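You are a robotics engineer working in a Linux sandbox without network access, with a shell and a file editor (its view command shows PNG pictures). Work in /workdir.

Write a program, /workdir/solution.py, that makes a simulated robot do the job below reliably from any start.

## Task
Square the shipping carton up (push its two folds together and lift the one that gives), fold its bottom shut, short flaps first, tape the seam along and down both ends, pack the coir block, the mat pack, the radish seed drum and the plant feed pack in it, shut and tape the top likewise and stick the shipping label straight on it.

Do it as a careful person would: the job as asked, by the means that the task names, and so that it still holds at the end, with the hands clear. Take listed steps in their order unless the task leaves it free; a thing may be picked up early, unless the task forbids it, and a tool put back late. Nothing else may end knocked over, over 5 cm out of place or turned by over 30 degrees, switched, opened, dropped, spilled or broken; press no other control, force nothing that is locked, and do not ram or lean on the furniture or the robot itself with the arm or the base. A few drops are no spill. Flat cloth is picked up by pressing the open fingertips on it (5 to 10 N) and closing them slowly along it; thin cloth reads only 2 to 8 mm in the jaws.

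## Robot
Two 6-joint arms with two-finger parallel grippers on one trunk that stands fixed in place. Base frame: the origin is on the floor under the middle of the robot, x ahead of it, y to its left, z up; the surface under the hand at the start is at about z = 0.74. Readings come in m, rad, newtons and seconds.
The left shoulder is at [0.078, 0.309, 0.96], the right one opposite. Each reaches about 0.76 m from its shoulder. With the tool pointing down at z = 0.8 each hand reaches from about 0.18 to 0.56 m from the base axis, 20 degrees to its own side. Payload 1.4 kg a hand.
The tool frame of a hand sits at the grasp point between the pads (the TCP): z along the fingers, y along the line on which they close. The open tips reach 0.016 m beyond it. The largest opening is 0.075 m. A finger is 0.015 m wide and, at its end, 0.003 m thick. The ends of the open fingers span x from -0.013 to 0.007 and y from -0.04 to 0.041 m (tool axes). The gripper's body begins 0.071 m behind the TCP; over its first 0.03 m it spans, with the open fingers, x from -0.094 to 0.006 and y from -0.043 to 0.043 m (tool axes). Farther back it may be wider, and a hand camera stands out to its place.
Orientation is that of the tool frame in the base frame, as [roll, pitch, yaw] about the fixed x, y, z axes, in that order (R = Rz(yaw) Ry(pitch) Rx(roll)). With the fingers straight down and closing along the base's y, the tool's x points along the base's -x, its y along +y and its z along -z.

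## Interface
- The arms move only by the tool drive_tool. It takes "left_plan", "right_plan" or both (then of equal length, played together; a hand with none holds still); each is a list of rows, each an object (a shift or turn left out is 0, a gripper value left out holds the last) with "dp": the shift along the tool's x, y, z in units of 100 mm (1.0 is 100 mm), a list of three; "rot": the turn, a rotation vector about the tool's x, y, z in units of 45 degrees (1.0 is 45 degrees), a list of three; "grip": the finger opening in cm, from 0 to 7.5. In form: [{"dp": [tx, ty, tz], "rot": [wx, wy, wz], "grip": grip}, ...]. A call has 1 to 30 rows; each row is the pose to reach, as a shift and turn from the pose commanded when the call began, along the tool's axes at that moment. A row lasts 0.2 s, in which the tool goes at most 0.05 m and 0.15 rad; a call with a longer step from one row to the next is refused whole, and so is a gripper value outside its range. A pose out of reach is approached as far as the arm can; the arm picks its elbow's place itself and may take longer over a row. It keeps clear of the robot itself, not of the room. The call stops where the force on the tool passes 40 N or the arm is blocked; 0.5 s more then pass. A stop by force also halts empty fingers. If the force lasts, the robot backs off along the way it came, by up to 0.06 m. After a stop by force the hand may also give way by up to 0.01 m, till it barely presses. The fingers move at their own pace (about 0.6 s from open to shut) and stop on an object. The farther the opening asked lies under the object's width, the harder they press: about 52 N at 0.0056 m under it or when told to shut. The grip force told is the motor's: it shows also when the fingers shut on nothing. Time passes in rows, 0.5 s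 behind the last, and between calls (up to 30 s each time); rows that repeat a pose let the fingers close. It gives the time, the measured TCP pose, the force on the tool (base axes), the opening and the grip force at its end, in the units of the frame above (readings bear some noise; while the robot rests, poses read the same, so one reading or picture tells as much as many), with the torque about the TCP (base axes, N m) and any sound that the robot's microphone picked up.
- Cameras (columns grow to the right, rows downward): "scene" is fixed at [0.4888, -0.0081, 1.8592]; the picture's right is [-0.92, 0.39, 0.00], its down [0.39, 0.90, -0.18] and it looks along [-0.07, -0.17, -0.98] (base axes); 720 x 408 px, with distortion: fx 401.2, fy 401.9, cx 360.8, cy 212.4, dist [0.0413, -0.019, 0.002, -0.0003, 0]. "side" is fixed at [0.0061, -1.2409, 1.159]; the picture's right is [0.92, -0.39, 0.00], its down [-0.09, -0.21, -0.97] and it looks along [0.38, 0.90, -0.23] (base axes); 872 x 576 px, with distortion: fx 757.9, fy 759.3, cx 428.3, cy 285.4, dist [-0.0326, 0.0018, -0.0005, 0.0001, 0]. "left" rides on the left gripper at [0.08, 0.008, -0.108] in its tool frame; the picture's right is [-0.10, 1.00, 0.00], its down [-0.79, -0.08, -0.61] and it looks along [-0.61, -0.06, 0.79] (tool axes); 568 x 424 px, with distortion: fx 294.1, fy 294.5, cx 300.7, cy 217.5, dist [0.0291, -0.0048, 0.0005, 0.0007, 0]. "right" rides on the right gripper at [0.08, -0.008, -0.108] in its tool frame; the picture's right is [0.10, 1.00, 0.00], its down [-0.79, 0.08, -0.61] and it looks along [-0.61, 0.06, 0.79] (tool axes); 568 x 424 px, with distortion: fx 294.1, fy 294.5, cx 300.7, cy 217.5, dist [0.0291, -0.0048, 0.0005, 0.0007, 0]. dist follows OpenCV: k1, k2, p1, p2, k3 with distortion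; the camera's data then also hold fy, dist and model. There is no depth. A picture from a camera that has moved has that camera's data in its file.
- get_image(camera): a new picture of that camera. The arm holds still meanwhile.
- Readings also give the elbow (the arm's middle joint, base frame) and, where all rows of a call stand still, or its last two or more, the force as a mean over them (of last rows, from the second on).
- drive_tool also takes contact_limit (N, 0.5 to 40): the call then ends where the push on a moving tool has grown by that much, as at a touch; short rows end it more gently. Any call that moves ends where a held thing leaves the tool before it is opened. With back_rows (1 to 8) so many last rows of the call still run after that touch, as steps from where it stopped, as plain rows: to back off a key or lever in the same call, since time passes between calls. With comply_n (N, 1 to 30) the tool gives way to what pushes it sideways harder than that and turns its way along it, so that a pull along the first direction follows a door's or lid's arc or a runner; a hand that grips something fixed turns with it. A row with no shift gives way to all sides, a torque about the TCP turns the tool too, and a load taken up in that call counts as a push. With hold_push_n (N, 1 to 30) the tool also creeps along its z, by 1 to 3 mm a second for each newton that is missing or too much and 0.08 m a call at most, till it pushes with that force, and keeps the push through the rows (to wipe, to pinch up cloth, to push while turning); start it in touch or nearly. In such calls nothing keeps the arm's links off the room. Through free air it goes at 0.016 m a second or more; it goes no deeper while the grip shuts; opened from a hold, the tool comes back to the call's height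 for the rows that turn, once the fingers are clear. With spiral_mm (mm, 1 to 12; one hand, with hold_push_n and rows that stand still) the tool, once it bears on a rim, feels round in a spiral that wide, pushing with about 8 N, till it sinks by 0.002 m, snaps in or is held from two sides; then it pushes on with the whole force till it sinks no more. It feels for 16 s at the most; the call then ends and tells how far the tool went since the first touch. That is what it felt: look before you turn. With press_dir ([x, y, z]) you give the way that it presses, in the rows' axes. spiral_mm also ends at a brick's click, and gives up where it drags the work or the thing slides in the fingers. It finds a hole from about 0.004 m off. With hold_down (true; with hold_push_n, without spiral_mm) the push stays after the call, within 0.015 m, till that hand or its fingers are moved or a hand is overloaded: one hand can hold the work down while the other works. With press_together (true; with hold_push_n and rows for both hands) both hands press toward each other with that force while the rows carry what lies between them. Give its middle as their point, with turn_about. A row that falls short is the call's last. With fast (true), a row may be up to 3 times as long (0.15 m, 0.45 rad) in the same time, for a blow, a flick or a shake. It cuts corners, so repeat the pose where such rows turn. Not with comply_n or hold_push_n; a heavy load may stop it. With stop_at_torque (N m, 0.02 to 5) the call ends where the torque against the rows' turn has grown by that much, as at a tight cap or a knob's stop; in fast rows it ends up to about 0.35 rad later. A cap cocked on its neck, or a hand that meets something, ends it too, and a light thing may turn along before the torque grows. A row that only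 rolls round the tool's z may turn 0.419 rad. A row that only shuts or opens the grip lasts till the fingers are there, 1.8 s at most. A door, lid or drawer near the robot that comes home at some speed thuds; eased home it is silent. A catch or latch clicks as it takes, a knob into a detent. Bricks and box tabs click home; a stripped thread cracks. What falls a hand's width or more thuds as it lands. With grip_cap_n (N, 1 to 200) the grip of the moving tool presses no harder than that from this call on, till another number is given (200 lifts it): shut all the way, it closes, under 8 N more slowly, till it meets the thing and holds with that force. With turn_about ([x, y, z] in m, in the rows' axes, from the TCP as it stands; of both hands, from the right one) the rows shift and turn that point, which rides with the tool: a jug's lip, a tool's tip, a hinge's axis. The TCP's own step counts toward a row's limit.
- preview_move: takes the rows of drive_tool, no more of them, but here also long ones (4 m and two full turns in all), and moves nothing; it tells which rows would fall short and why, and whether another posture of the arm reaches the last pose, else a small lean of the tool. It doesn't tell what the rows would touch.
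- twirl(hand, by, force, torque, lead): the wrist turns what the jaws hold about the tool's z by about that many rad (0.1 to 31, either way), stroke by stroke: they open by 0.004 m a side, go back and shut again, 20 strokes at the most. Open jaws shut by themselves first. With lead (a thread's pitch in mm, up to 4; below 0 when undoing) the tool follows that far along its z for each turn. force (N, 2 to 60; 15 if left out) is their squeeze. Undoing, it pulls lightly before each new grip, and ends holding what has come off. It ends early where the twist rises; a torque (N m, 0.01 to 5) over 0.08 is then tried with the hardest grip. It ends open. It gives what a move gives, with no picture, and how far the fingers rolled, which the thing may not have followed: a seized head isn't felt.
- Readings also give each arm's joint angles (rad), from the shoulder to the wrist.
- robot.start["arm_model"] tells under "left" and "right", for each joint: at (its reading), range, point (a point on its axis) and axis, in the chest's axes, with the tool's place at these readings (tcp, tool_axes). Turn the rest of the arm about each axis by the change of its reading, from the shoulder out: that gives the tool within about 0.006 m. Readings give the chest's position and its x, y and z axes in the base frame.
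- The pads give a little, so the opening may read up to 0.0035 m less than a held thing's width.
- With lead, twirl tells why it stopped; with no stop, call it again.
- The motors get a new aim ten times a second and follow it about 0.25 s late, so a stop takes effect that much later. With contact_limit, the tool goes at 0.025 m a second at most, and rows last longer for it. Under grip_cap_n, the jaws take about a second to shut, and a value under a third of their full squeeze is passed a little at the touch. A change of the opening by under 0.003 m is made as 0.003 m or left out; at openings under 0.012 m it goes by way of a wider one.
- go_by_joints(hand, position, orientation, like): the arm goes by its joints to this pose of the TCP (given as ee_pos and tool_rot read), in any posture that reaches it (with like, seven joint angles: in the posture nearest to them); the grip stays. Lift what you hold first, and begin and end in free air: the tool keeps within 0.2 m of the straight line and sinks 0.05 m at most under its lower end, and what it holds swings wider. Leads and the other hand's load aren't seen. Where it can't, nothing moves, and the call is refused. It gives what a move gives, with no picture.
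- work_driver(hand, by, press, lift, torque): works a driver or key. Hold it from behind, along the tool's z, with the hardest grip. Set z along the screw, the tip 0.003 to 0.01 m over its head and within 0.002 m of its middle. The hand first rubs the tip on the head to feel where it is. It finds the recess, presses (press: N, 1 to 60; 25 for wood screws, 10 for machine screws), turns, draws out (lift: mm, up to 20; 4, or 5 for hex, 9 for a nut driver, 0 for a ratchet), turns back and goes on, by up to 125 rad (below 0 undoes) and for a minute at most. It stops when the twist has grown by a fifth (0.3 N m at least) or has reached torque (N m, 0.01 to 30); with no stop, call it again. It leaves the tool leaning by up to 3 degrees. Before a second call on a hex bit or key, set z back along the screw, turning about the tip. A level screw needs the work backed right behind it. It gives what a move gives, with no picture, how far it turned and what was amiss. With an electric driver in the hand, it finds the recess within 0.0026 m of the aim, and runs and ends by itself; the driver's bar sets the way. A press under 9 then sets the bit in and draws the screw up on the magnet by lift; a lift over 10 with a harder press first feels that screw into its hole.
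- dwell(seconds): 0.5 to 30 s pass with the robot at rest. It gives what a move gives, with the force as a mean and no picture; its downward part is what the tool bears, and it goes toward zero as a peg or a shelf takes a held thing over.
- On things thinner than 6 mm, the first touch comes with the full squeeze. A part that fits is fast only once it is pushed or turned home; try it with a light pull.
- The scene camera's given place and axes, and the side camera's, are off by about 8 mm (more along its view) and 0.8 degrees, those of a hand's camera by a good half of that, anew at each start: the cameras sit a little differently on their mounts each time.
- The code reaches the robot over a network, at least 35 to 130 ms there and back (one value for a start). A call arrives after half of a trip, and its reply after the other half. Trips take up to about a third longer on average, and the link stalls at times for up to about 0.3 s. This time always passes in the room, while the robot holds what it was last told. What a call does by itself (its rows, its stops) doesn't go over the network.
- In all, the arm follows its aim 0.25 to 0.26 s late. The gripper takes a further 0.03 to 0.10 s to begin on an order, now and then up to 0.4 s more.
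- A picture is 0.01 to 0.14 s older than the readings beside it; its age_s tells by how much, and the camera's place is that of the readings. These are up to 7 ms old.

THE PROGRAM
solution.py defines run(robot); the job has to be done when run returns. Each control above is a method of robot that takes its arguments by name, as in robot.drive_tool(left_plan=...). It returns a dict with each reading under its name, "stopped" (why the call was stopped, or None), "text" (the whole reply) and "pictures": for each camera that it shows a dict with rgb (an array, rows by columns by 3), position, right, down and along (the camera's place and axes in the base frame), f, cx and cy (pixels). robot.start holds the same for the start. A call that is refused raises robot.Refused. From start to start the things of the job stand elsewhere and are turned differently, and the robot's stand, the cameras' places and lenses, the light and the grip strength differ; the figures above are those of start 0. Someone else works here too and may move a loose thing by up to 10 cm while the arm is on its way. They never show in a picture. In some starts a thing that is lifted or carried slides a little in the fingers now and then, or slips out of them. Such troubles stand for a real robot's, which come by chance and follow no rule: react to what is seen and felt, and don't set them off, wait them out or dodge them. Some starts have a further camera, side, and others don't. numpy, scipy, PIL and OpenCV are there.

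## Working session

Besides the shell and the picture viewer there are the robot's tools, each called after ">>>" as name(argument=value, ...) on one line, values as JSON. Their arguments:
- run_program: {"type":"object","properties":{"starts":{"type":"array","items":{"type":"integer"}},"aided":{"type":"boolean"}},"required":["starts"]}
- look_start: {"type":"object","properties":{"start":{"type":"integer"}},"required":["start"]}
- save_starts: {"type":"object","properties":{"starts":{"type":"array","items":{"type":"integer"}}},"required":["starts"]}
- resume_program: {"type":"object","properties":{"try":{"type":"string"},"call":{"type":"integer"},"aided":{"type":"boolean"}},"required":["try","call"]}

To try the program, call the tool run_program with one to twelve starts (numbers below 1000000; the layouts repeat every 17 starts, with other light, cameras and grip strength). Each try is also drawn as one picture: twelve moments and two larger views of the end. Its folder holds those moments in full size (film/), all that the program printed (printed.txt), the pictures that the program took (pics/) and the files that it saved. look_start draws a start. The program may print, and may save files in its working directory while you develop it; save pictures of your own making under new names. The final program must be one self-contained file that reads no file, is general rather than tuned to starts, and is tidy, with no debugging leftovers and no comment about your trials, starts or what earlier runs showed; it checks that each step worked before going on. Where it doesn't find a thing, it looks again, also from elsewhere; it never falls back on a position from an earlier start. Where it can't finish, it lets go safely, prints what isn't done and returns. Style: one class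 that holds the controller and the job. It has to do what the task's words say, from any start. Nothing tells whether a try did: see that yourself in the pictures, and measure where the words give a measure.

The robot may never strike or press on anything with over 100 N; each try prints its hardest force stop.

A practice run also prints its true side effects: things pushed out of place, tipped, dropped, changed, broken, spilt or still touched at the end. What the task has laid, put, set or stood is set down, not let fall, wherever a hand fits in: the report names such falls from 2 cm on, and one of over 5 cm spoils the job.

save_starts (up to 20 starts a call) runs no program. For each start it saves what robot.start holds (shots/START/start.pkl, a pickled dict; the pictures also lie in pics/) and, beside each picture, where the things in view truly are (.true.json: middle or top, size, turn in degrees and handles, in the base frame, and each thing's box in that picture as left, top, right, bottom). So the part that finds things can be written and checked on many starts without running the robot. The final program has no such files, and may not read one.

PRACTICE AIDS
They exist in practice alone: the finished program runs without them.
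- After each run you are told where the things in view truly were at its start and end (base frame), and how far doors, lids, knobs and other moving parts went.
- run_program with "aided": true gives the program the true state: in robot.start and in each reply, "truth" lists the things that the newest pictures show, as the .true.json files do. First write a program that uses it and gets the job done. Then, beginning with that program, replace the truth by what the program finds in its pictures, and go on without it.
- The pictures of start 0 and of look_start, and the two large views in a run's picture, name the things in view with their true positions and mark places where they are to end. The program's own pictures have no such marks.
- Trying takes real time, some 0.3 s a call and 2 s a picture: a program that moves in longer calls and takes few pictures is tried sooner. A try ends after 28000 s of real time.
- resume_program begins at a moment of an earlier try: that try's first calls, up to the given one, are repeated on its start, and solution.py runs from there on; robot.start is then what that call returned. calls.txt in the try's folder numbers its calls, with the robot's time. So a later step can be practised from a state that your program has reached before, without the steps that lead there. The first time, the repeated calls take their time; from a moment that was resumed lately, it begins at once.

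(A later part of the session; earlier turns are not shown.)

```bash
cd /workdir && cat src/20_vision.py src/25_looks.py src/40_look.py
```

```text
# ---------------------------------------------------------------- pictures

def project(view, points):
    """Pixels of points; those behind the camera or far outside its field land outside the picture."""
    local = (points - view.p) @ view.R
    x, y = np.moveaxis(np.clip(local[..., :2] / np.maximum(local[..., 2:], 1e-3), -1.6, 1.6), -1, 0)
    (k1, k2, p1, p2, k3), r2 = view.dist, x * x + y * y
    near = np.minimum(r2, 2.0)
    gain = 1 + near * (k1 + near * (k2 + near * k3))
    bent = np.stack([x * gain + 2 * p1 * x * y + p2 * (r2 + 2 * x * x),
                     y * gain + 2 * p2 * x * y + p1 * (r2 + 2 * y * y)], -1)
    return bent * np.diag(view.K)[:2] + view.K[:2, 2]


def rays(view, pixels):
    flat = cv2.undistortPoints(np.asarray(pixels, float).reshape(-1, 1, 2), view.K, view.dist).reshape(-1, 2)
    return np.c_[flat, np.ones(len(flat))] @ view.R.T


def on_level(view, pixels, z):
    along = rays(view, pixels)
    return view.p + along * ((z - view.p[2]) / np.minimum(along[:, 2:], -0.02))


def sample(image, pixels):
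    """Values of an image at any array of pixels; zero outside it."""
    flat = np.asarray(pixels, np.float32).reshape(-1, 2)
    rows = np.pad(flat, ((0, 256 - len(flat) % 256), (0, 0))).reshape(-1, 256, 2)
    values = cv2.remap(image, rows, None, cv2.INTER_LINEAR).reshape((-1,) + image.shape[2:])
    return values[:len(flat)].reshape(np.shape(pixels)[:-1] + image.shape[2:])


def gripper_outline(grip):
    """Corners of the convex parts of a gripper that its own camera sees, in the tool's axes."""
    parts = [vec(*product((0.008, -0.06), (-0.05, 0.05), (-0.069, -0.125)))]
    for s in (-1, 1):
        a, b, c = s * grip / 2, s * (grip / 2 + 0.003), s * (grip / 2 + 0.027)
        parts.append(vec((0.006, a, 0.017), (0.006, b, 0.017), (-0.012, a, 0.017),
                         *product((0.008, -0.094), (a, c), (-0.062, -0.072))))
    return parts


def tints(rgb):
    """Log brightness, redness and blueness."""
    red, green, blue = np.moveaxis(np.log(rgb.astype(np.float32) + 8), -1, 0)
    return np.stack([red, red - green, blue - green], -1)


def warmth(rgb):
    return np.clip(tints(rgb) @ np.float32((0, 1, -1)), -0.05, 0.65)


def lattice(box, count=2):
    return box.centre + (np.column_stack(grid(*[np.linspace(-1, 1, count)] * 3)) * box.half) @ box.axes.T


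def first_hits(eye, along, boxes, shrink=0.0004):
    """How many of its lengths each ray from an eye goes before it meets one of the boxes."""
    nearest = np.full(along.shape[:-1], np.inf)
    for box in boxes:
        start, way = ((eye - box.centre) @ box.axes)[:, None], box.axes.T @ along.T + 1e-9
        a, b = ((side * (box.half[:, None] - shrink) - start) / way for side in (-1, 1))
        entry = np.maximum(np.minimum(a, b).max(0), 1e-3)
        nearest = np.where(entry < np.minimum(np.maximum(a, b).min(0), nearest), entry, nearest)
    return nearest


def behind(eye, points, boxes):
    return first_hits(eye, points - eye, boxes) < 1


def outline(view, boxes, spacing=0.008):
    """Points on the silhouette of boxes: the box, the place in it (from -1 to 1) and the outward way in the picture."""
    which, local, along, outward = [], [], [], []
    for k, box in enumerate(boxes):
        eye = (view.p - box.centre) @ box.axes / box.half
        for axis, s, t in product(range(3), (-1, 1), (-1, 1)):
            a, b, count = s * EYE[axis - 1], t * EYE[axis - 2], int(2 * box.half[axis] / spacing)
            if (eye @ a > 1) != (eye @ b > 1):
                local += [a + b + EYE[axis] * ((2 * n + 1) / count - 1) for n in range(count)]
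                which, along = which + [k] * count, along + [box.axes[:, axis]] * count
                outward += [box.axes @ (a + b)] * count
    which, local = np.array(which), np.array(local)
    points = spots(boxes, which, local)
    away = unit(np.cross(points - view.p, along))
    away *= np.sign((away * outward).sum(1))[:, None]
    pixels = project(view, points)
    normal = unit(project(view, points + 1e-4 * np.array(along)) - pixels)[:, ::-1] * (1, -1)
    normal *= np.sign((normal * (project(view, points + 1e-4 * away) - pixels)).sum(1))[:, None]
    free = ~behind(view.p, 2 * (points + 0.0008 * away) - view.p, boxes)
    return which[free], local[free], normal[free]


def spots(boxes, which, local):
    centre, half, axes = (np.array(part)[which] for part in zip(*boxes))
    return centre + apply(axes, local * half)


def find_steps(view, pixels, normal, reach):
    """How far along each normal the warmth of the card falls off most steeply, and by how much."""
    width = 1 + reach / 12
    offsets = np.arange(-int(reach + 3 * width), int(reach + 3 * width) + 0.1, 0.5)
    line = pixels[:, None] + offsets[:, None] * normal[:, None]
    fall = -gaussian_filter1d(sample(view.warmth, line), 2 * width, order=1) * 5 * width
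    valid = minimum_filter1d(sample(view.open, line), int(8 * width))
    best = np.clip((fall * valid * np.exp(-0.5 * (offsets / reach) ** 2)).argmax(1), 1, len(offsets) - 2)
    a, b, c = (fall[np.arange(len(best)), best + k] for k in (-1, 0, 1))
    peak = valid[np.arange(len(best)), best] * (np.abs(offsets[best]) <= reach)
    return offsets[best] + np.clip((a - c) / np.minimum(a - 2 * b + c, -1e-6) / 4, -1, 1), b * peak


def edginess(view, points, along):
    """How clearly the picture shows an edge through or close by each point that runs along the given way."""
    if "edges" not in view.maps:
        view.maps["edges"] = cv2.GaussianBlur(np.log(view.rgb.astype(np.float32) + 20), (0, 0), 0.8)
    pixels = project(view, points)
    way = unit(project(view, points + 1e-4 * along) - pixels)
    reach = 3 if view.camera in SIDE else 2
    line = pixels + np.arange(-reach, reach + 1)[:, None, None] * way[:, ::-1] * (1, -1)
    colours = sample(view.maps["edges"], line + vec(-3, 0, 3)[:, None, None, None] * way)
    steps = colours[:, 2:] - colours[:, :-2]
    return np.clip((norm(steps.mean(0)) - norm(steps.std(0))).max(0) / 0.25, 0, 1)


def improve(misses, x, spread, scale, trust=1.0):
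    """One robust least-squares step on x, whose parts are known to lie within about spread of zero."""
    miss = misses(x)
    slope = np.column_stack([(misses(x + 1e-3 * step) - miss) / 1e-3 for step in np.diag(spread)])
    step = np.zeros(len(x))
    for _ in range(4):
        weighted = slope.T * trust / (scale ** 2 + (miss + slope @ step) ** 2)
        step = -np.linalg.solve(weighted @ slope + np.eye(len(x)), weighted @ miss + x / spread)
    return x + step * spread


# A pixel has a colour if all its terms are positive; light, red and blue are its tints relative to the table's.
COLOURS = {"table": lambda light, red, blue: (light + 0.7, 0.22 - light, 0.14 - abs(red), 0.16 - abs(blue - 0.03)),
           "white": lambda light, red, blue: (light - 0.15, 0.22 - abs(red - 0.1), 0.25 - abs(blue - 0.05)),
           "dark": lambda light, red, blue: (-0.3 - light, 0.35 - abs(red - 0.15), blue + 0.1),
           "card": lambda light, red, blue: (red - blue - 0.28, red - 0.1, light + 1.6),
           "brown": lambda light, red, blue: (-0.05 - light, red - blue - 0.25, red - 0.1),
           "red": lambda light, red, blue: (red - 0.4, blue - 0.05, red - blue - 0.15),
           "yellow": lambda light, red, blue: (light + 0.6, red - blue - 0.35, -0.15 - blue - 1.3 * red, red + 0.1),
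           "green": lambda light, red, blue: (-light, -0.09 - red, 0.1 - blue),
           "orange": lambda light, red, blue: (light + 0.8, red - 0.2, red - blue - 0.5)}


def rim(length, width, *heights, at=0.0):
    steps = np.linspace(-0.5, 0.5, 7)
    return vec(*[(at + a * length, b * width, z) for a, b, z in product(steps, steps, heights) if max(abs(a), abs(b)) == 0.5])


def circle(radius, z, middle=ZERO):
    return middle + radius * rot(Z, np.arange(0, 360, 15))[..., 0] + z * Z


def on_easel(length, width):
    return rim(length, width, 0.004) @ rot(Y, -55).T + vec(0.095, 0, 0.132)


# For each kind of thing, the colours that points on it show; a minus means any other colour.
LOOKS = {
    "leaflet": [("white", np.vstack([on_easel(0.28, 0.38), on_easel(0.318, 0.412)])), ("-white", on_easel(0.345, 0.44))],
    "carton": [("card", np.vstack([rim(0.2, 0.14, 0), rim(0.33, 0.23, 0), rim(0.357, 0.25, 0)])),
               ("-card", np.vstack([rim(0.372, 0.264, 0), rim(0.39, 0.28, 0)]))],
    "table": [("table", np.vstack([rim(*TABLE * part - 0.01, 0) for part in (0.6, 0.9, 1)])),
              ("-table", np.vstack([rim(*TABLE + more, 0) for more in (0.01, 0.06)]))],
    "feeder": [("white", rim(0.102, 0.071, 0.075, at=-0.03)), ("-white", rim(0.114, 0.083, 0.075, at=-0.03)),
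               ("dark", rim(0.112, 0.114, 0.075)[7:]), ("white", rim(0.03, 0.04, 0.075, at=-0.015))],
    "gun": [("green", rim(0.112, 0.016, 0.012, -0.012)), ("green", circle(0.028, 0.029, ROLL)), ("orange white", circle(0.042, 0.025, ROLL))],
    "coir block": [("brown", rim(0.081, 0.048, 0.004, 0.031)), ("white", rim(0.054, 0.033, 0.032))],
    "mat pack": [("white", rim(0.09, 0.038, 0.028)), ("white green", rim(0.091, 0.046, 0.003, 0.028)),
                 ("-white dark", rim(0.108, 0.064, 0.028))],
    "radish seed drum": [("red", np.vstack([circle(0.012, 0.044), circle(0.023, 0.044)])), ("-red", circle(0.03, 0.04))],
    "plant feed pack": [("yellow", rim(0.033, 0.033, 0.042)), ("yellow orange", rim(0.037, 0.037, 0.003, 0.041)),
                        ("-yellow", rim(0.048, 0.048, 0.042))]}


SURE = {"leaflet": 0.5, "carton": 0.72, "table": 0.45, "feeder": 0.72, "gun": 0.72,
        "coir block": 0.66, "mat pack": 0.66, "radish seed drum": 0.72, "plant feed pack": 0.66}


def fallen_looks(name):
    """Size and looks of one of the goods, for each other way in which it may lie after a fall."""
    a, b, c = GOODS[name]
    if "drum" in name:
        ring, axle = circle(1, 0)[:13] @ rot(X, -90), a / 2 * Z
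        return [(vec(a, c, b), [("red", axle + a / 2 * ring + 0.018 * Y), ("-red table", axle + a / 2 * ring - 0.006 * Y),
                                ("-red", axle + (a / 2 + 0.004) * ring + 0.028 * Y)])]
    body = {"coir block": "brown white", "mat pack": "green white", "plant feed pack": "yellow orange"}[name]
    return [(size, [(body, rim(*size[:2] - 0.005, 0.004, size[2])), (body, rim(*size[:2] / 2, size[2])), ("-" + body, rim(*size[:2] + 0.012, size[2]))])
            for size in vec((a, b, c), (a, c, b), (c, b, a))]


def is_round(good):
    return "drum" in good.kind and good.size[0] == good.size[1]


def symmetry(good):
    """The step of the turns after which one of the goods looks the same."""
    return 15 if is_round(good) else 90 if abs(good.size[0] - good.size[1]) < 0.004 else 180


def relative_tints(view, z):
    """A picture's tints less those of the table nearby, which cancels the light and the camera's cast."""
    image = tints(cv2.GaussianBlur(view.rgb, (3, 3), 0.6))
    small = image[4::8, 4::8]
    row, column = np.indices(small.shape[:2]) * 8 + 4
    ground = on_level(view, np.c_[column.ravel(), row.ravel()], z).reshape(small.shape)
    likely = view.open[4::8, 4::8] * np.exp(-norm((ground[..., :2] - (0.55, 0)) / (0.35, 0.6)) ** 4) * (small[..., 0] > 4)
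    weight = likely * np.exp(-norm((small - (4.95, -0.09, -0.09)) / (0.5, 0.13, 0.13)) ** 2) + 1e-12
    for blur in (200, 200, 8, 5):
        level = np.average(small, (0, 1), weight[..., None] + 0 * small)
        local = cv2.GaussianBlur(weight[..., None] * (small - level), (0, 0), blur)
        level = level + local / (cv2.GaussianBlur(weight, (0, 0), blur)[..., None] + 0.003)
        weight = likely ** 0.3 * np.exp(-norm((small - level) / (0.25, 0.06, 0.06)) ** 2) + 1e-12
    return image - cv2.resize(level.astype(np.float32), image.shape[1::-1])


def nearness(view, boxes):
    """For each pixel, the inverse of the depth at which it shows one of the boxes."""
    row, column = np.indices(view.rgb.shape[:2])[:, ::2, ::2] + 0.5
    depth = first_hits(view.p, rays(view, np.dstack([column, row])), boxes, -0.004).reshape(row.shape)
    return cv2.resize(np.float32(1 / depth), view.rgb.shape[1::-1])


def shown(view, points):
    """The pixels of points, and how far nothing hides them."""
    pixels = project(view, points)
    return pixels, sample(view.open, pixels) * (sample(view.nearness, pixels) * ((points - view.p) @ view.R[:, 2]) < 1)


def colour_map(view, colour):
    """For each pixel, how surely it has one of the named colours."""
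    if colour not in view.maps:
        inside = np.max([np.min(COLOURS[name](*cv2.split(view.tints)), 0) for name in colour.strip("-").split()], 0)
        view.maps[colour] = np.clip(0.5 + (-5 if "-" in colour else 5) * inside, 0, 1)
    return view.maps[colour]


def likeness(views, looks, poses):
    """How well the pictures show a thing at each pose (x, y, z, yaw), and which share of it they show at all."""
    R, scores, shares = np.swapaxes(rot(Z, poses[:, 3]), 1, 2), [], []
    for colour, points in looks:
        seen = hits = 0
        for view in views:
            pixels, weight = shown(view, poses[:, None, :3] + points @ R)
            seen, hits = seen + weight, hits + weight * sample(colour_map(view, colour), pixels)
        scores.append(((hits + 0.4 * np.maximum(1 - seen, 0)) / np.maximum(seen, 1)).mean(1))
        shares.append(np.minimum(seen, 1).mean(1))
    return np.exp(np.log(np.array(scores) + 0.02).mean(0)), np.mean(shares, 0)


def search(views, looks, z, allowed, yaws=range(0, 360, 15)):
    """The pose at which the pictures look most like a thing, among the places that are allowed."""
    random, (colour, points) = np.random.default_rng(3), looks[0]
    size = max(norm(part[:, :2]).max() for _, part in looks)
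    x, y = grid(np.arange(0, 1.2, 0.005), np.arange(-0.9, 0.9, 0.005))
    seeds = np.c_[x, y, 0 * x + z + points[0, 2]]
    seeds = seeds[likeness(views, [(colour, ZERO[None])], np.c_[seeds, x])[0] > 0.5]
    if not len(seeds):
        return Record(p=ZERO, score=0, seen=0)
    yaw = random.choice(yaws, 40000)
    poses = np.c_[random.choice(seeds, 40000) - apply(rot(Z, yaw), random.choice(points, 40000)), yaw]
    poses[:, 2] = z
    poses = poses[allowed(poses[:, :3])][:5000]
    if len(poses) < 8:
        return Record(p=ZERO, score=0, seen=0)
    for step, kept in zip(np.geomspace(0.004 + size / 15, 0.0004, 9), (24, 12, 8, 4, 4, 4, 4, 4, 1)):
        score, seen = likeness(views, looks, poses)
        order = np.argsort(-score * allowed(poses[:, :3]))
        best = poses[order[:kept]]
        poses = np.vstack([best, random.choice(best, 60 * kept) + random.normal(0, step, (60 * kept, 4)) * (1, 1, 0, 1 / size / DEG)])
    return Record(p=best[0, :3], R=rot(Z, best[0, 3]), score=score[order[0]], seen=seen[order[0]])


def trace(view, good):
    """The pose near a known one at which the silhouette of one of the goods is sharpest; shadows are soft and do not mislead it."""
    boxes, turns, rises = solid(good), 4, 5 * int(unit(view.p - good.p)[2] < 0.55)
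    if is_round(good):
        boxes, turns = [Box(boxes[0].centre, boxes[0].half * (0.98, 0.26, 1), rot(Z, angle)) for angle in range(0, 180, 30)], 0
    which, local, normal = outline(view, boxes, 0.004)
    points, best = spots(boxes, which, local) - good.p, np.zeros(4)

    def sharpness(moves):
        pixels = project(view, (good.p + moves[:, :3])[:, None] + points @ rot(Z, -moves[:, 3]))
        outer, inner = (sample(view.tints, pixels + side * normal) for side in (1.5, -1.5))
        shown = sample(view.open, pixels + 3 * normal)
        return (np.tanh(norm(outer - inner) ** 2 / 0.025) * shown).sum(1) / np.maximum(shown.sum(1), 0.6 * len(points))

    if not len(points):
        return None
    for step, count in ((vec(0.0015, 0.0015, 0.0015, 3), 14), (vec(0.0004, 0.0004, 0.0003, 0.6), 4)):
        moves = best + step * np.column_stack(grid(*[range(-n, n + 1) for n in (count, count, rises, turns)]))
        score = np.concatenate([sharpness(some) for some in np.array_split(moves, 20)])
        best = moves[score.argmax()]
    return changed(good, p=good.p + best[:3], R=rot(Z, best[3]) @ good.R, score=score.max())

    # ------------------------------------------------------------ looking

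    def look(self, camera):
        if camera in SIDE:
            self.wait(0.5)
        return self.view(camera, self.robot.get_image(camera=camera)["pictures"][camera])

    def view(self, camera, picture):
        """A picture with its camera's data and a mask of the pixels that the robot does not hide."""
        view = Record(camera=camera, maps={}, rgb=np.ascontiguousarray(picture["rgb"], np.uint8),
                      K=vec((picture["f"], 0, picture["cx"]), (0, picture.get("fy", picture["f"]), picture["cy"]), Z),
                      dist=np.array(picture.get("dist", np.zeros(5)), float), p=np.array(picture["position"], float),
                      R=spin(unspin(np.column_stack([picture["right"], picture["down"], picture["along"]]))))
        view.given = view.p, view.R
        if camera in SIDE:
            if camera not in self.lenses:
                p, R = self.read_pose(camera)
                self.lenses[camera] = changed(view, rgb=view.rgb[..., 0] * 0, p=R.T @ (view.p - p), R=R.T @ view.R)
            R = view.R @ self.lenses[camera].R.T
            view.q = inverse(view.p - R @ self.lenses[camera].p, R, camera)[0]
        self.locate(view)
        hidden = np.zeros(view.rgb.shape[:2], np.uint8)
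        if camera in SIDE:
            p, R = true_forward(view.q, camera, self.arms[camera].error)
            for part in gripper_outline(self.gap(camera)):
                cv2.fillConvexPoly(hidden, cv2.convexHull(project(view, p + part @ R.T).astype(np.int32)), 1)
            hidden = cv2.dilate(hidden, np.ones((15, 15) if self.mounts[camera].any() else (35, 35), np.uint8))
        for hand in set(SIDE) - {camera}:
            balls = self.balls(hand, self.joints(hand), self.gap(hand))
            for pixel, depth, radius in zip(project(view, balls[:, :3]), (balls[:, :3] - view.p) @ view.R[:, 2], balls[:, 3]):
                if depth > 0.06:
                    cv2.circle(hidden, pixel.astype(int).tolist(), int(view.K[0, 0] * (radius + 0.01) / depth), 1, -1)
        view.open = np.float32(np.pad(1 - hidden[3:-3, 3:-3], 3) * (nearness(view, ROBOT_BODY[:1]) == 0))
        return changed(view, nearness=0 * view.open, tints=relative_tints(view, self.table_z), warmth=warmth(view.rgb))

    def locate(self, view, error=None, mount=None):
        """Sets a view's camera where the calibration says that it is."""
        mount = self.mounts[view.camera] if mount is None else mount
        p, R = view.given
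        if view.camera in SIDE:
            lens = self.lenses[view.camera]
            p, R = true_forward(view.q, view.camera, self.arms[view.camera].error if error is None else error)
            p, R = p + R @ lens.p, R @ lens.R
        view.p, view.R = p + R @ mount[:3], R @ spin(mount[3:])
        return view

    def survey_poses(self, hand, count):
        """Varied postures from which a hand's camera sees the flat carton; the first shows the most of it."""
        carton, lens, random = self.things["carton"], self.lenses[hand], np.random.default_rng(1)
        yaw, tilt, roll, distance, along, across = random.uniform((-180, 0, -180, 0.17, -0.1, -0.06),
                                                                  (180, 50, 180, 0.42, 0.1, 0.06), (6000, 6)).T
        sight = rot(Z, yaw) @ rot(Y, -tilt) @ DOWN @ rot(Z, roll)
        R = sight @ rot(Y, 22)
        p = carton.p + np.c_[along, across] @ carton.R.T[:2] - distance[:, None] * sight[..., 2] - R @ lens.p
        q, room = true_inverse(p, R, hand, self.arms[hand].error)
        rim = vec(*[(a, b, 0) for a in (-0.18, 0.18) for b in (-0.1, 0, 0.1)],
                  *[(a, b, 0) for b in (-0.125, 0.125) for a in (-0.14, 0, 0.14)]) @ carton.R.T + carton.p
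        column, row = np.moveaxis(project(lens, (rim - p[:, None]) @ R) - lens.K[:2, 2], -1, 0)
        seen = (np.abs(column + 15) < 250) & (row > -190) & (row < np.minimum(np.abs(column + 15) * 1.5 - 80, 90))
        keep = np.flatnonzero((room > 0.15) & (seen.reshape(-1, 4, 3).any(2).sum(1) >= 3))[:700]
        keep = keep[self.clearance(hand, self.balls(hand, q[keep], 0)) > 0.055]
        if len(keep) < count:
            raise Trouble("the carton cannot be looked at")
        chosen = [keep[np.argmax(seen[keep].sum(1) - tilt[keep] / 30 - np.abs(q[keep, 5]))]]
        apart = norm((q[:, None][keep] - q[keep]) * vec(2, 2, 2, 1.2, 1.2, 0.8))
        while len(chosen) < count:
            chosen.append(keep[apart[np.searchsorted(keep, chosen)].min(0).argmax()])
        tour = [chosen.pop(0)]
        while chosen:
            chosen.sort(key=lambda k: np.abs(q[k] - q[tour[-1]]).max())
            tour.append(chosen.pop(0))
        return [Way(p[k], R[k], 0.0) for k in tour]

    def calibrate(self, views, loose=0.03):
        """Fits the errors of arms and cameras, the table's height and the flat carton's place to its outline."""
        carton, table_z = self.things["carton"], self.table_z
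        plates = list(carton_plates(carton).values())
        arm_spread = np.r_[vec(1, 1, 1, 4, 2, 2) * DEG, [0.005] * 3, [0.6 * DEG] * 3, 0.08]
        usual = vec(0, 0.5, 1.8, 0.84, 1.57, 0)
        mount_spread = np.r_[[0.004] * 3, [0.4 * DEG] * 3]
        spread = np.r_[arm_spread, arm_spread, mount_spread, mount_spread, 2 * mount_spread, [loose] * 3, 3 * loose]

        def adopt(x):
            for hand, error in zip(SIDE, x[:26].reshape(2, 13).copy()):
                error[6:9] += forward(usual, hand)[0] - true_forward(usual, hand, error * (np.arange(13) // 3 != 2))[0]
                self.arms[hand].error = error
            self.mounts = dict(zip(self.mounts, x[26:44].reshape(3, 6)))
            self.table_z = table_z + x[46]
            self.things["carton"] = changed(carton, p=carton.p + x[44:47], R=spin(x[47] * Z) @ carton.R)
            for view in views:
                self.locate(view)
            return self.things["carton"]

        def misses(x):
            now = adopt(x)
            return np.concatenate([((project(view, now.p + points @ now.R.T) - found) * normal).sum(1)
                                   for view, points, found, normal in matches])

        x = np.zeros(len(spread))
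        for reach in (80, 60, 40, 25, 12, 6, 4, 3):
            now, matches = adopt(x), []
            boxes = placed(plates, now.p, now.R)
            for view in views:
                which, local, normal = outline(view, boxes)
                pixels = project(view, spots(boxes, which, local))
                offset, fall = find_steps(view, pixels, normal, reach if view.camera in SIDE else min(reach, 10))
                good = fall > 0.2
                matches.append((view, spots(plates, which, local)[good], (pixels + offset[:, None] * normal)[good], normal[good]))
            x = improve(misses, x, spread, reach / 4, 0.15)
        return np.mean(np.abs(misses(x)) < 1.5)

    def aim_camera(self, hand, point, sight, distance):
        """Turns a hand's camera on a point, along about that line of sight."""
        random = np.random.default_rng(self.seed)
        off = random.normal(0, 1, (3000, 3)) * random.uniform(0, 0.4, (3000, 1))
        line, far = unit(unit(sight) + off), random.uniform(0.85, 1.5, 3000)
        R = leaning(heading(line), np.arccos(-line[:, 2]) / DEG, heading(line) + random.normal(0, 50, 3000)) @ rot(Y, 26)
        p = point - (distance * far)[:, None] * line - R @ self.lenses[hand].p
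        cost = (norm(off) / 0.3) ** 2 + (3 * far - 3) ** 2 + 0.5 * np.abs(inverse(p, R, hand)[0][:, 5])
        self.travel(**{hand: self.rate(hand, p[:, None], R[:, None], 0.0, cost, ample=0.06)[0].ways[0]._replace(grip=0.0)})
```

```bash
cd /workdir && cat runs/116_start182/pics/004_scene.json; echo; head -c 900 runs/116_start186/calls.txt; echo; ls runs/116_start186/pics | grep png | tail -32 | tr '\n' ' '; ls runs/116_start182/pics | grep png | tr '\n' ' '; sed -n 1,60p src/30_control.py
```

```text
{"position": [0.7276, -0.085, 1.6936], "right": [0.0768, 0.997, 0.0], "down": [0.927, -0.0714, -0.3682], "along": [-0.3671, 0.0283, -0.9297], "f": 417.9, "cx": 360.8, "cy": 212.4, "fy": 418.7, "dist": [0.0413, -0.019, 0.002, -0.0003, 0], "model": "radial", "age_s": 0.032}
1 3.5 s drive_tool
2 7.3 s drive_tool
3 7.4 s get_image
4 13.3 s drive_tool
5 14.4 s dwell
6 14.4 s get_image
7 16.9 s drive_tool
8 17.9 s dwell
9 18.0 s get_image
10 22.3 s drive_tool
11 23.3 s dwell
12 23.4 s get_image
13 25.4 s drive_tool
14 26.5 s dwell
15 26.6 s get_image
16 28.8 s drive_tool
17 29.9 s dwell
18 29.9 s get_image
19 33.3 s drive_tool
20 34.3 s dwell
21 34.4 s get_image
22 37.0 s drive_tool
23 38.1 s dwell
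24 38.2 s get_image
25 42.0 s drive_tool
26 45.9 s drive_tool
27 46.9 s dwell
28 47.0 s get_image
29 49.8 s drive_tool
30 50.9 s dwell
31 50.9 s get_image
32 53.0 s drive_tool
33 54.0 s dwell
34 54.1 s get_image
35 56.2 s drive_tool
36 57.3 s dwell
37 57.3 s get_image
38 59.4 s drive_tool
39 60.4 s dwell
40 60.5 s get_image
41 64.3 s drive_tool
42 67.9 s drive_tool
43 72.0 s drive_tool
44 73.0 s dwell
45 73.1 s get_image
46 75.8 s drive_tool
47 76.8 s dwell
48 76.9 s
384_right.png 385_scene.png 389_left.png 391_right.png 392_scene.png 404_left.png 406_right.png 407_scene.png 410_right.png 411_scene.png 418_left.png 419_scene.png 421_left.png 426_left.png 476_left.png 478_right.png 479_scene.png 483_left.png 485_right.png 486_scene.png 490_left.png 492_right.png 493_scene.png 504_left.png 506_right.png 507_scene.png 519_left.png 521_right.png 522_scene.png 534_left.png 536_right.png 537_scene.png 000_left.png 000_right.png 000_scene.png 000_side.png 004_scene.png 008_left.png 011_left.png 015_left.png 018_left.png 022_left.png 026_left.png 029_left.png 033_left.png 036_left.png 040_left.png 043_left.png 047_left.png 053_right.png 057_right.png 061_right.png 064_right.png 068_right.png 071_right.png 075_right.png 080_right.png 083_right.png 087_right.png 090_right.png 094_right.png 096_scene.png 099_left.png 102_left.png 106_left.png 109_left.png 113_left.png 116_left.png 120_left.png 123_left.png 128_right.png 132_right.png 135_right.png 138_right.png 142_right.png 145_right.png 158_scene.png 162_left.png 166_left.png 169_left.png 172_left.png 175_left.png 179_left.png 182_left.png 185_left.png 188_left.png 191_left.png 195_left.png 198_left.png 203_right.png 206_right.png 209_right.png 212_right.png 216_right.png 219_right.png 222_right.png 225_right.png 229_right.png 232_right.png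 235_right.png 238_right.png 242_scene.png 245_left.png 248_left.png 251_left.png 254_left.png 257_left.png 261_left.png 264_left.png 267_left.png 272_right.png 276_left.png 281_right.png 284_right.png 287_right.png 290_right.png 293_right.png 297_right.png 308_scene.png 312_left.png 315_left.png 318_left.png 321_left.png 324_left.png 328_left.png 331_left.png 334_left.png 337_left.png 340_left.png 343_left.png 346_left.png 351_right.png 354_right.png 357_right.png 360_right.png 363_right.png 366_right.png 370_right.png 373_right.png 376_right.png 379_right.png 382_right.png 385_right.png 389_scene.png 392_left.png 395_left.png 398_left.png 401_left.png 404_left.png 407_left.png 410_left.png 414_left.png 418_right.png 421_right.png 424_right.png 427_right.png 430_right.png 435_left.png 440_right.png 443_right.png 

# ---------------------------------------------------------------- the robot and its job

class Packer:
    """The controller of both arms, and the job."""

    def __init__(self, robot):
        self.robot = robot
        self.reading = robot.start
        self.rehearsal = None
        self.arms = {}
        for hand in SIDE:
            self.arms[hand] = Record(
                q=self.joints(hand), command=self.read_pose(hand), in_step=True, lag=FRICTION_LAG.copy(),
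                slack=np.zeros(6), bias=np.zeros(6), error=np.zeros(13), grip=robot.start[hand + "_finger_gap"],
                push=ZERO, contact=TIP, load=None, weight=0.0, weight_at=ZERO, held=np.zeros((0, 4)))
        self.table, self.table_z = None, 0.74
        self.things, self.zones = {}, {}
        self.mounts = {camera: np.zeros(6) for camera in ("left", "right", "scene")}
        self.lenses = {}
        self.first_view = [self.view(camera, robot.start["pictures"][camera]) for camera in self.mounts][-1]
        self.work = self.gun_home = self.missed = self.label = None
        self.heard, self.tape_force = "", TAPE_FORCE
        self.nudged = self.peeled = self.pressed = False
        self.taped, self.fallen, self.moved = set(), set(), set()
        self.packed, self.tries, self.seed = {}, Counter(), 0

    # ------------------------------------------------------------ readings

    def read_pose(self, hand):
        R = Rotation.from_euler("xyz", self.reading[hand + "_tool_rot"]).as_matrix()
        return np.array(self.reading[hand + "_ee_pos"], float), R

    def joints(self, hand):
        return self.arms[hand].q if self.rehearsal else inverse(*self.read_pose(hand), hand)[0]

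    def pose(self, hand):
        """Where the tool is."""
        return Way(*true_forward(self.joints(hand), hand, self.arms[hand].error))

    def tip(self, hand):
        pose = self.pose(hand)
        return pose.p + pose.R @ TIP

    def aim(self, hand):
        """Where the tool was last told to be."""
        arm = self.arms[hand]
        return Way(*true_forward(arm.q, hand, arm.error), arm.grip, arm.push)

    def gap(self, hand):
        return self.arms[hand].grip if self.rehearsal else self.reading[hand + "_finger_gap"]

    # ------------------------------------------------------------ motion

    def spring_offset(self, hand, q, push):
        """How far the soft joints must be driven past q to bear the load and give the push."""
        arm = self.arms[hand]
        torque = joint_torques(q, hand, arm.weight_at, arm.weight * Z) if arm.weight else 0
        return (torque + (joint_torques(q, hand, arm.contact, push) if np.any(push) else 0)) / STIFFNESS
```

>>> save_starts(starts=[182,186])

```text
shots/182: start.pkl, pics/000_scene.true.json, pics/000_right.true.json, pics/000_left.true.json, pics/000_side.true.json
shots/186: start.pkl, pics/000_scene.true.json, pics/000_right.true.json, pics/000_left.true.json, pics/000_side.true.json
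```

```bash
cd /workdir && cat >> off.py <<'EOF'
def pv(s,run,name):
    """a view from a saved picture of a final-build run; the arms count as stowed"""
    from PIL import Image
    d=json.load(open(f'runs/{run}/pics/{name}.json')); d['rgb']=np.array(Image.open(f'runs/{run}/pics/{name}.png').convert('RGB'))
    s.rehearsal=Record(x=1)
    for h in SIDE: s.arms[h].q=vec(-75*DEG,-.35,2,.9,np.pi/2,0); s.arms[h].grip=0.0
    v=s.view(name.split('_')[1],d); s.rehearsal=None; return v
def replay_survey(n,run):
    s=shot(n); names=sorted(os.path.basename(f)[:-4] for f in glob.glob(f'runs/{run}/pics/*.png') if '000_' not in f)[:25]
    views=[s.first_view,pv(s,run,names[0])]
    for name in LOOKS: s.spot(name,views)
    views+=[pv(s,run,x) for x in names[1:]]
    for _ in range(2): s.orient_flat_carton(views); fit=s.calibrate(views)
    print('fit',fit,s.table_z); return s,views
Packer.tell_spot=lambda s,name,f,sure:f"{name} {np.round(f.p,3)} {heading(f.R[:,0]) if f.score else 0:.0f} score {f.score:.2f} seen {f.seen:.2f} {sure}"
Packer.tell_carton=lambda s,c:f"{np.round(c.p,3)} {np.round(c.R,2).tolist()} angle {c.angle:.0f} score {c.score:.2f}"
EOF
cat > /tmp/a.py <<'EOF'
import sys; sys.path.insert(0,'/workdir')
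from off import *
import off; off.QUIET=False
s,views=replay_survey(182,'116_start182')
for name in LOOKS:
    if name!='carton': s.spot_best(name,views[:2],views)
pickle.dump((vars(s)|{'robot':None},views),open('/tmp/s182.pk','wb'))
pose=np.array([[0.434,0.3,s.table_z,1.0]])
for v in views[:2]:
    print([round(float(likeness([v],[l],pose)[0][0]),2) for l in LOOKS['feeder']])
v=views[1]
u=project(v,vec(0.434,0.3,0.82)).astype(int)
crop=lambda im: im[u[1]-70:u[1]+70,u[0]-70:u[0]+70]
g=lambda c:np.repeat((colour_map(v,c)*255).astype(np.uint8)[...,None],3,2)
mont([crop(v.rgb),crop(g('white')),crop(g('dark'))],3,420)
for c,pts in LOOKS['feeder']:
    print(c,np.median(sample(v.tints,project(v,pose[0,:3]+pts)),0))
EOF
export OMP_NUM_THREADS=1; python3 /tmp/a.py 2>&1 | tail -40
```

```text
   spot leaflet [0.226 0.233 0.74 ] -43 score 0.64 seen 0.67 True
   spot carton [ 0.412 -0.077  0.746] -89 score 0.99 seen 1.00 True
   spot table [ 0.583 -0.061  0.74 ] 2 score 0.72 seen 0.61 True
   spot feeder [0.778 0.097 0.74 ] 23 score 0.57 seen 0.66 False
   spot gun [ 0.397 -0.491  0.769] 6 score 0.53 seen 1.00 False
   spot coir block [0.767 0.022 0.74 ] -176 score 0.60 seen 0.60 False
   spot mat pack [0.614 0.015 0.74 ] 101 score 0.84 seen 1.00 True
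   spot radish seed drum [0.706 0.541 0.74 ] -144 score 0.63 seen 1.00 False
   spot plant feed pack [ 0.654 -0.266  0.74 ] 136 score 0.95 seen 1.00 True
   slit [0.023, 0.846]
   slit [0.089, 9.236]
fit 0.8791714614499425 0.7470642059296443
   spot leaflet [0.234 0.213 0.747] -42 score 0.64 seen 0.67 True
   spot table [ 0.59  -0.082  0.747] 1 score 0.75 seen 0.59 True
   spot feeder [0.783 0.081 0.747] 19 score 0.57 seen 0.59 False
   spot feeder [0.433 0.296 0.747] 1 score 0.58 seen 0.37 False
   spot gun [ 0.399 -0.497  0.776] 6 score 0.53 seen 1.00 False
   spot gun [ 0.4   -0.498  0.776] 7 score 0.69 seen 1.00 False
   spot coir block [0.767 0.009 0.747] 3 score 0.60 seen 0.60 False
   spot coir block [0.473 0.164 0.747] -178 score 0.65 seen 0.61 False
   spot mat pack [0.616 0.002 0.747] 101 score 0.81 seen 1.00 True
   spot radish seed drum [0.707 0.517 0.747] -143 score 0.64 seen 1.00 False
   spot radish seed drum [ 0.505 -0.348  0.747] 104 score 0.74 seen 1.00 True
   spot plant feed pack [ 0.654 -0.274  0.747] 46 score 0.94 seen 1.00 True
[0.85, 0.99, 0.67, 1.02]
[0.88, 0.89, 0.68, 1.02]
white [0.444 0.066 0.076]
-white [-0.064  0.033  0.031]
dark [-0.582  0.045  0.126]
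white [0.466 0.074 0.065]
```

View /workdir/v/a.png

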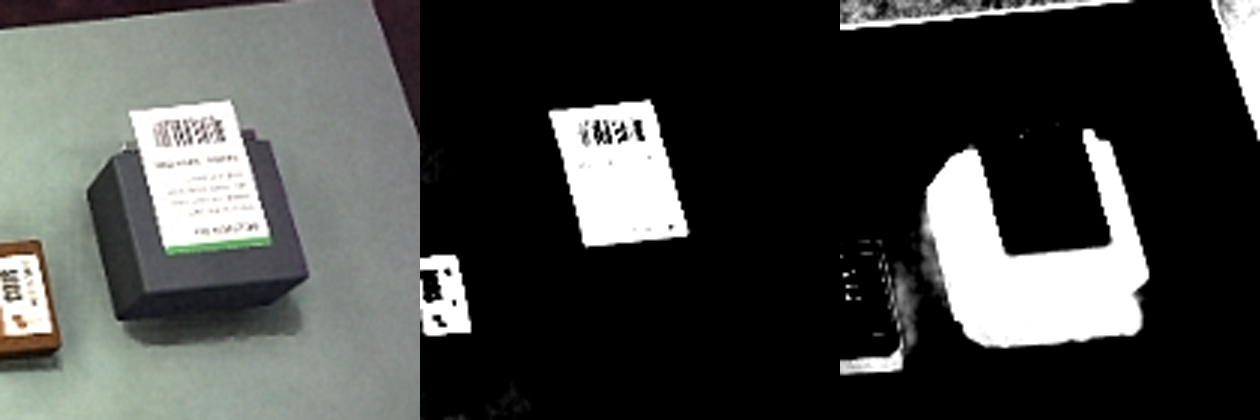

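```bash
cd /workdir && cat > /tmp/a.py <<'EOF'
import sys; sys.path.insert(0,'/workdir')
from off import *
for n,(z,th) in list(SCENES.items())[:40]:
    l=th.get('leaflet'); t=th['table']
    print(n, l and (np.round(l.p[:2],2), round(float(heading(l.R[:,0]))), round(float(l.score),2), round(float(l.seen),2), np.round((l.p-t.p)@t.R,2)[:2]), np.round(t.p[:2],2), round(float(heading(t.R[:,0]))))
from PIL import Image
R=lambda r,n:np.array(Image.open(f'runs/{r}/pics/{n}.png').convert('RGB'))
mont([R('116_start182','004_scene'),R('116_start186','479_scene'),R('116_start186','486_scene'),R('116_start186','493_scene'),R('116_start186','507_scene'),R('116_start186','504_left')],2,640)
EOF
python3 /tmp/a.py 2>&1 | tail -40; tail -75 runs/116_start186/calls.txt | tr '\n' ';'
```

```text
Traceback (most recent call last):
  File "/tmp/a.py", line 5, in <module>
    print(n, l and (np.round(l.p[:2],2), round(float(heading(l.R[:,0]))), round(float(l.score),2), round(float(l.seen),2), np.round((l.p-t.p)@t.R,2)[:2]), np.round(t.p[:2],2), round(float(heading(t.R[:,0]))))
                                                                                      ^^^^^^^
AttributeError: 'types.SimpleNamespace' object has no attribute 'score'
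439 889.0 s drive_tool;440 891.9 s drive_tool;441 893.0 s dwell;442 893.0 s get_image;443 894.2 s dwell;444 894.2 s get_image;445 894.3 s get_image;446 901.5 s drive_tool;447 902.8 s drive_tool;448 903.9 s dwell;449 903.9 s get_image;450 905.1 s dwell;451 905.1 s get_image;452 905.3 s get_image;453 915.5 s drive_tool;454 920.4 s drive_tool;455 921.4 s dwell;456 921.5 s get_image;457 922.6 s dwell;458 922.6 s get_image;459 922.8 s get_image;460 923.9 s drive_tool;461 925.9 s drive_tool;462 928.9 s drive_tool;463 931.9 s drive_tool;464 933.2 s drive_tool;465 934.6 s drive_tool;466 936.0 s drive_tool;467 940.5 s drive_tool;468 943.9 s drive_tool;469 945.0 s dwell;470 945.1 s get_image;471 946.2 s dwell;472 946.2 s get_image;473 946.4 s get_image;474 952.4 s drive_tool;475 953.4 s drive_tool;476 955.1 s drive_tool;477 956.2 s drive_tool;478 957.2 s drive_tool;479 958.8 s drive_tool;480 961.7 s drive_tool;481 964.4 s drive_tool;482 967.5 s drive_tool;483 970.6 s drive_tool;484 971.7 s dwell;485 971.8 s get_image;486 972.9 s dwell;487 973.0 s get_image;488 973.1 s get_image;489 979.1 s drive_tool;490 980.5 s drive_tool;491 982.1 s drive_tool;492 983.2 s drive_tool;493 984.6 s drive_tool;494 986.2 s drive_tool;495 989.0 s drive_tool;496 991.8 s drive_tool;497 994.7 s drive_tool;498 997.7 s drive_tool;499 998.8 s dwell;500 998.9 s get_image;501 1000.0 s dwell;502 1000.1 s get_image;503 1000.2 s get_image;504 1006.2 s drive_tool;505 1007.2 s drive_tool;506 1008.8 s drive_tool;507 1010.0 s drive_tool;508 1011.0 s drive_tool;509 1012.5 s drive_tool;510 1015.4 s drive_tool;511 1018.1 s drive_tool;512 1020.7 s drive_tool;513 1023.3 s drive_tool;
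```

View /workdir/v/a.png

```text
The path /workdir/v/a.png does not exist. Please provide a valid path.
```

```bash
cd /workdir && grep -h "spot leaflet" runs/1[01]*_start*/log.txt | awk 'NR%2==0' | head -5; python3 - <<'EOF'
import glob,re
rows=[]
for f in sorted(glob.glob('/workdir/runs/1[01]*_start*/log.txt')):
    L=[l for l in open(f) if 'spot leaflet' in l]
    if L: rows.append((int(re.findall(r'start(\d+)',f)[0]),L[-1].strip()[:110]))
for n,l in sorted(rows,key=lambda r:(r[0]%17,r[0]))[::2]: print(n%17,n,re.sub(r'.*spot leaflet','',l))
EOF
cat > /tmp/a.py <<'EOF'
import sys; sys.path.insert(0,'/workdir')
from off import *
from PIL import Image
R=lambda r,n:np.array(Image.open(f'runs/{r}/pics/{n}.png').convert('RGB'))
mont([R('116_start182','004_scene'),R('116_start186','479_scene'),R('116_start186','486_scene'),R('116_start186','493_scene'),R('116_start186','490_left'),R('116_start186','492_right')],2,640)
EOF
python3 /tmp/a.py
```

```text
(no output)
```

View /workdir/v/a.png

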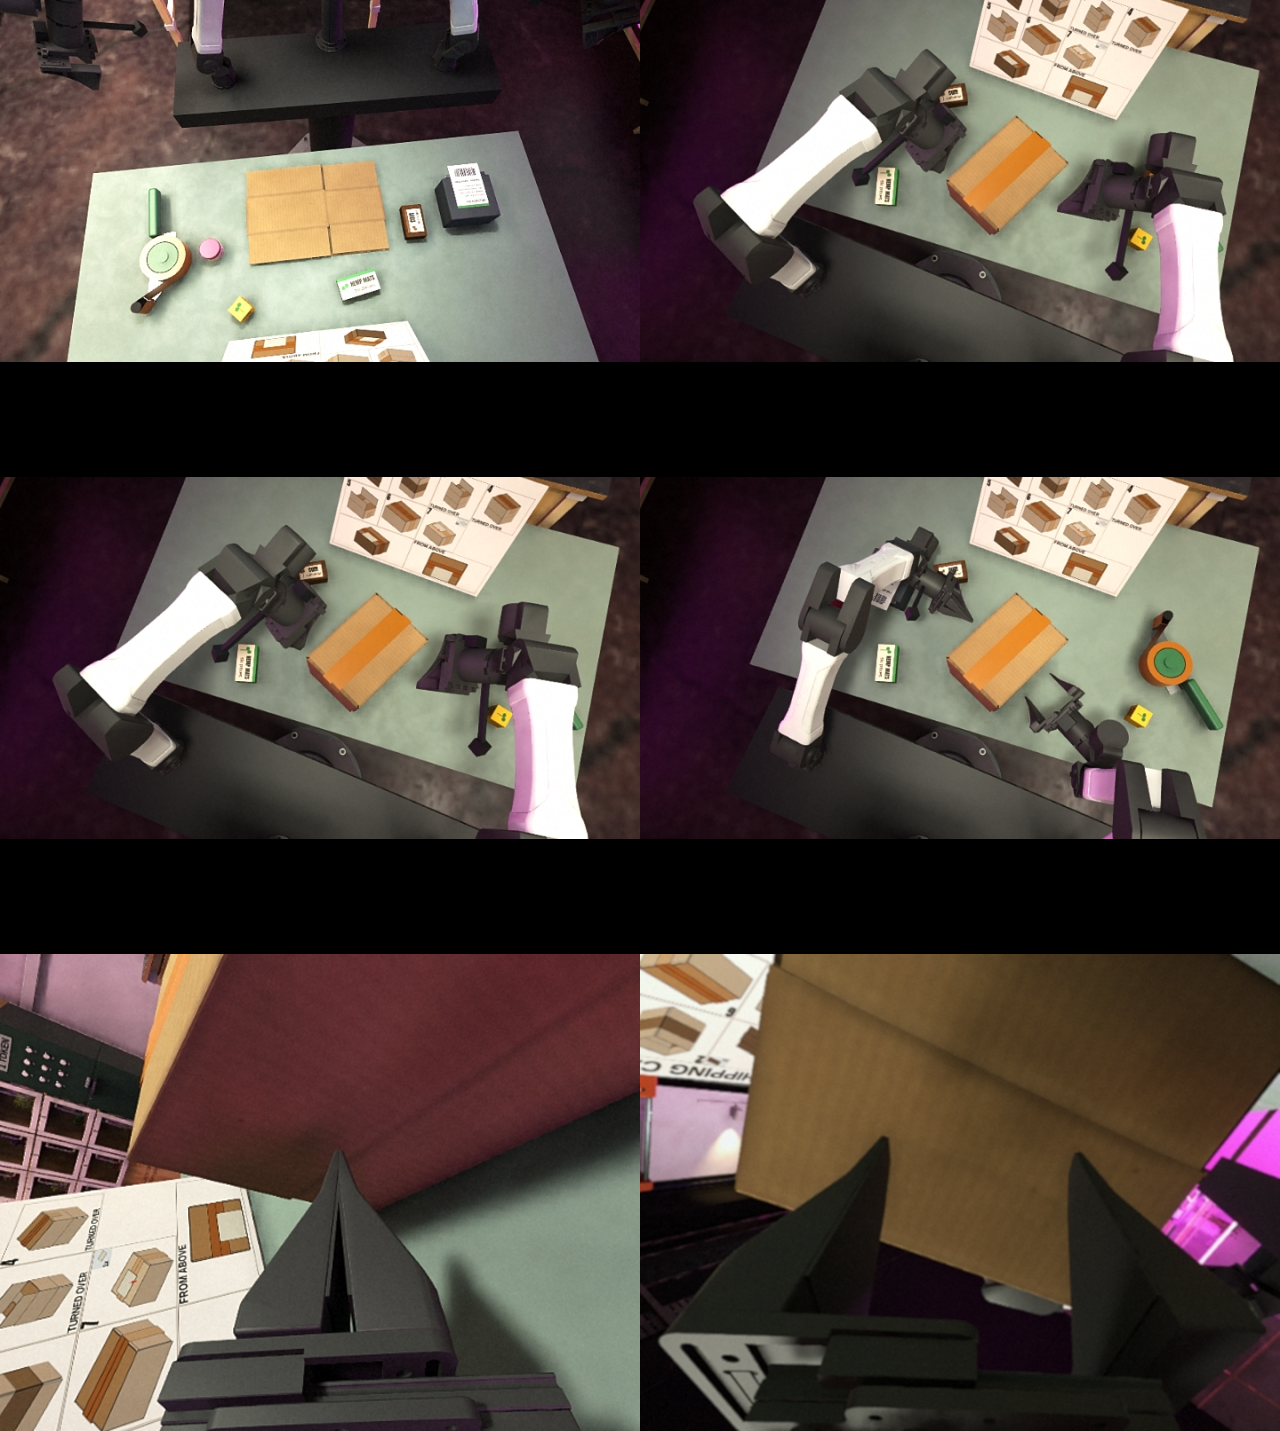

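```bash
cd /workdir && ls runs | tail -30 | tr '\n' ' '; cat > /tmp/b.py <<'EOF'
import sys; sys.path.insert(0,'/workdir')
from off import *
import off; off.QUIET=False
r='116_start186'
s,views=replay_survey(186,r)
for name in LOOKS:
    if name!='carton': s.spot_best(name,views[:2],views)
pickle.dump((vars(s)|{'robot':None},views),open('/tmp/s186.pk','wb'))
from PIL import Image
R=lambda n:np.array(Image.open(f'runs/{r}/pics/{n}.png').convert('RGB'))
mont([R('504_left'),R('506_right'),R('507_scene'),R('519_left'),R('521_right'),R('522_scene')],3,520)
EOF
export OMP_NUM_THREADS=1; python3 /tmp/b.py | tail -12
```

```text
112_start158 112_start160 112_start161 112_start162 113_start164 113_start165 113_start166 113_start167 113_start168 113_start169 113_start170 113_start171 113_start172 113_start174 113_start176 113_start177 114_start172 115_start172 116_start178 116_start179 116_start180 116_start181 116_start182 116_start183 116_start184 116_start185 116_start186 116_start187 116_start188 116_start189    spot plant feed pack [ 0.546 -0.251  0.74 ] 129 score 0.91 seen 1.00 True
   slit [0.007, 0.885]
   slit [0.054, 5.942]
fit 0.7798987144526685 0.7426730751544893
   spot leaflet [ 0.728 -0.026  0.743] 0 score 0.77 seen 0.62 True
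   spot table [0.604 0.02  0.743] 5 score 0.81 seen 0.71 True
   spot feeder [0.53  0.329 0.743] -1 score 1.00 seen 1.00 True
   spot gun [ 0.494 -0.462  0.772] 21 score 1.01 seen 1.00 True
   spot coir block [0.617 0.195 0.743] 122 score 0.86 seen 1.00 True
   spot mat pack [0.332 0.255 0.743] 20 score 0.91 seen 1.00 True
   spot radish seed drum [0.576 0.097 0.743] 102 score 1.00 seen 1.00 True
   spot plant feed pack [ 0.529 -0.249  0.743] -53 score 0.93 seen 1.00 True
```

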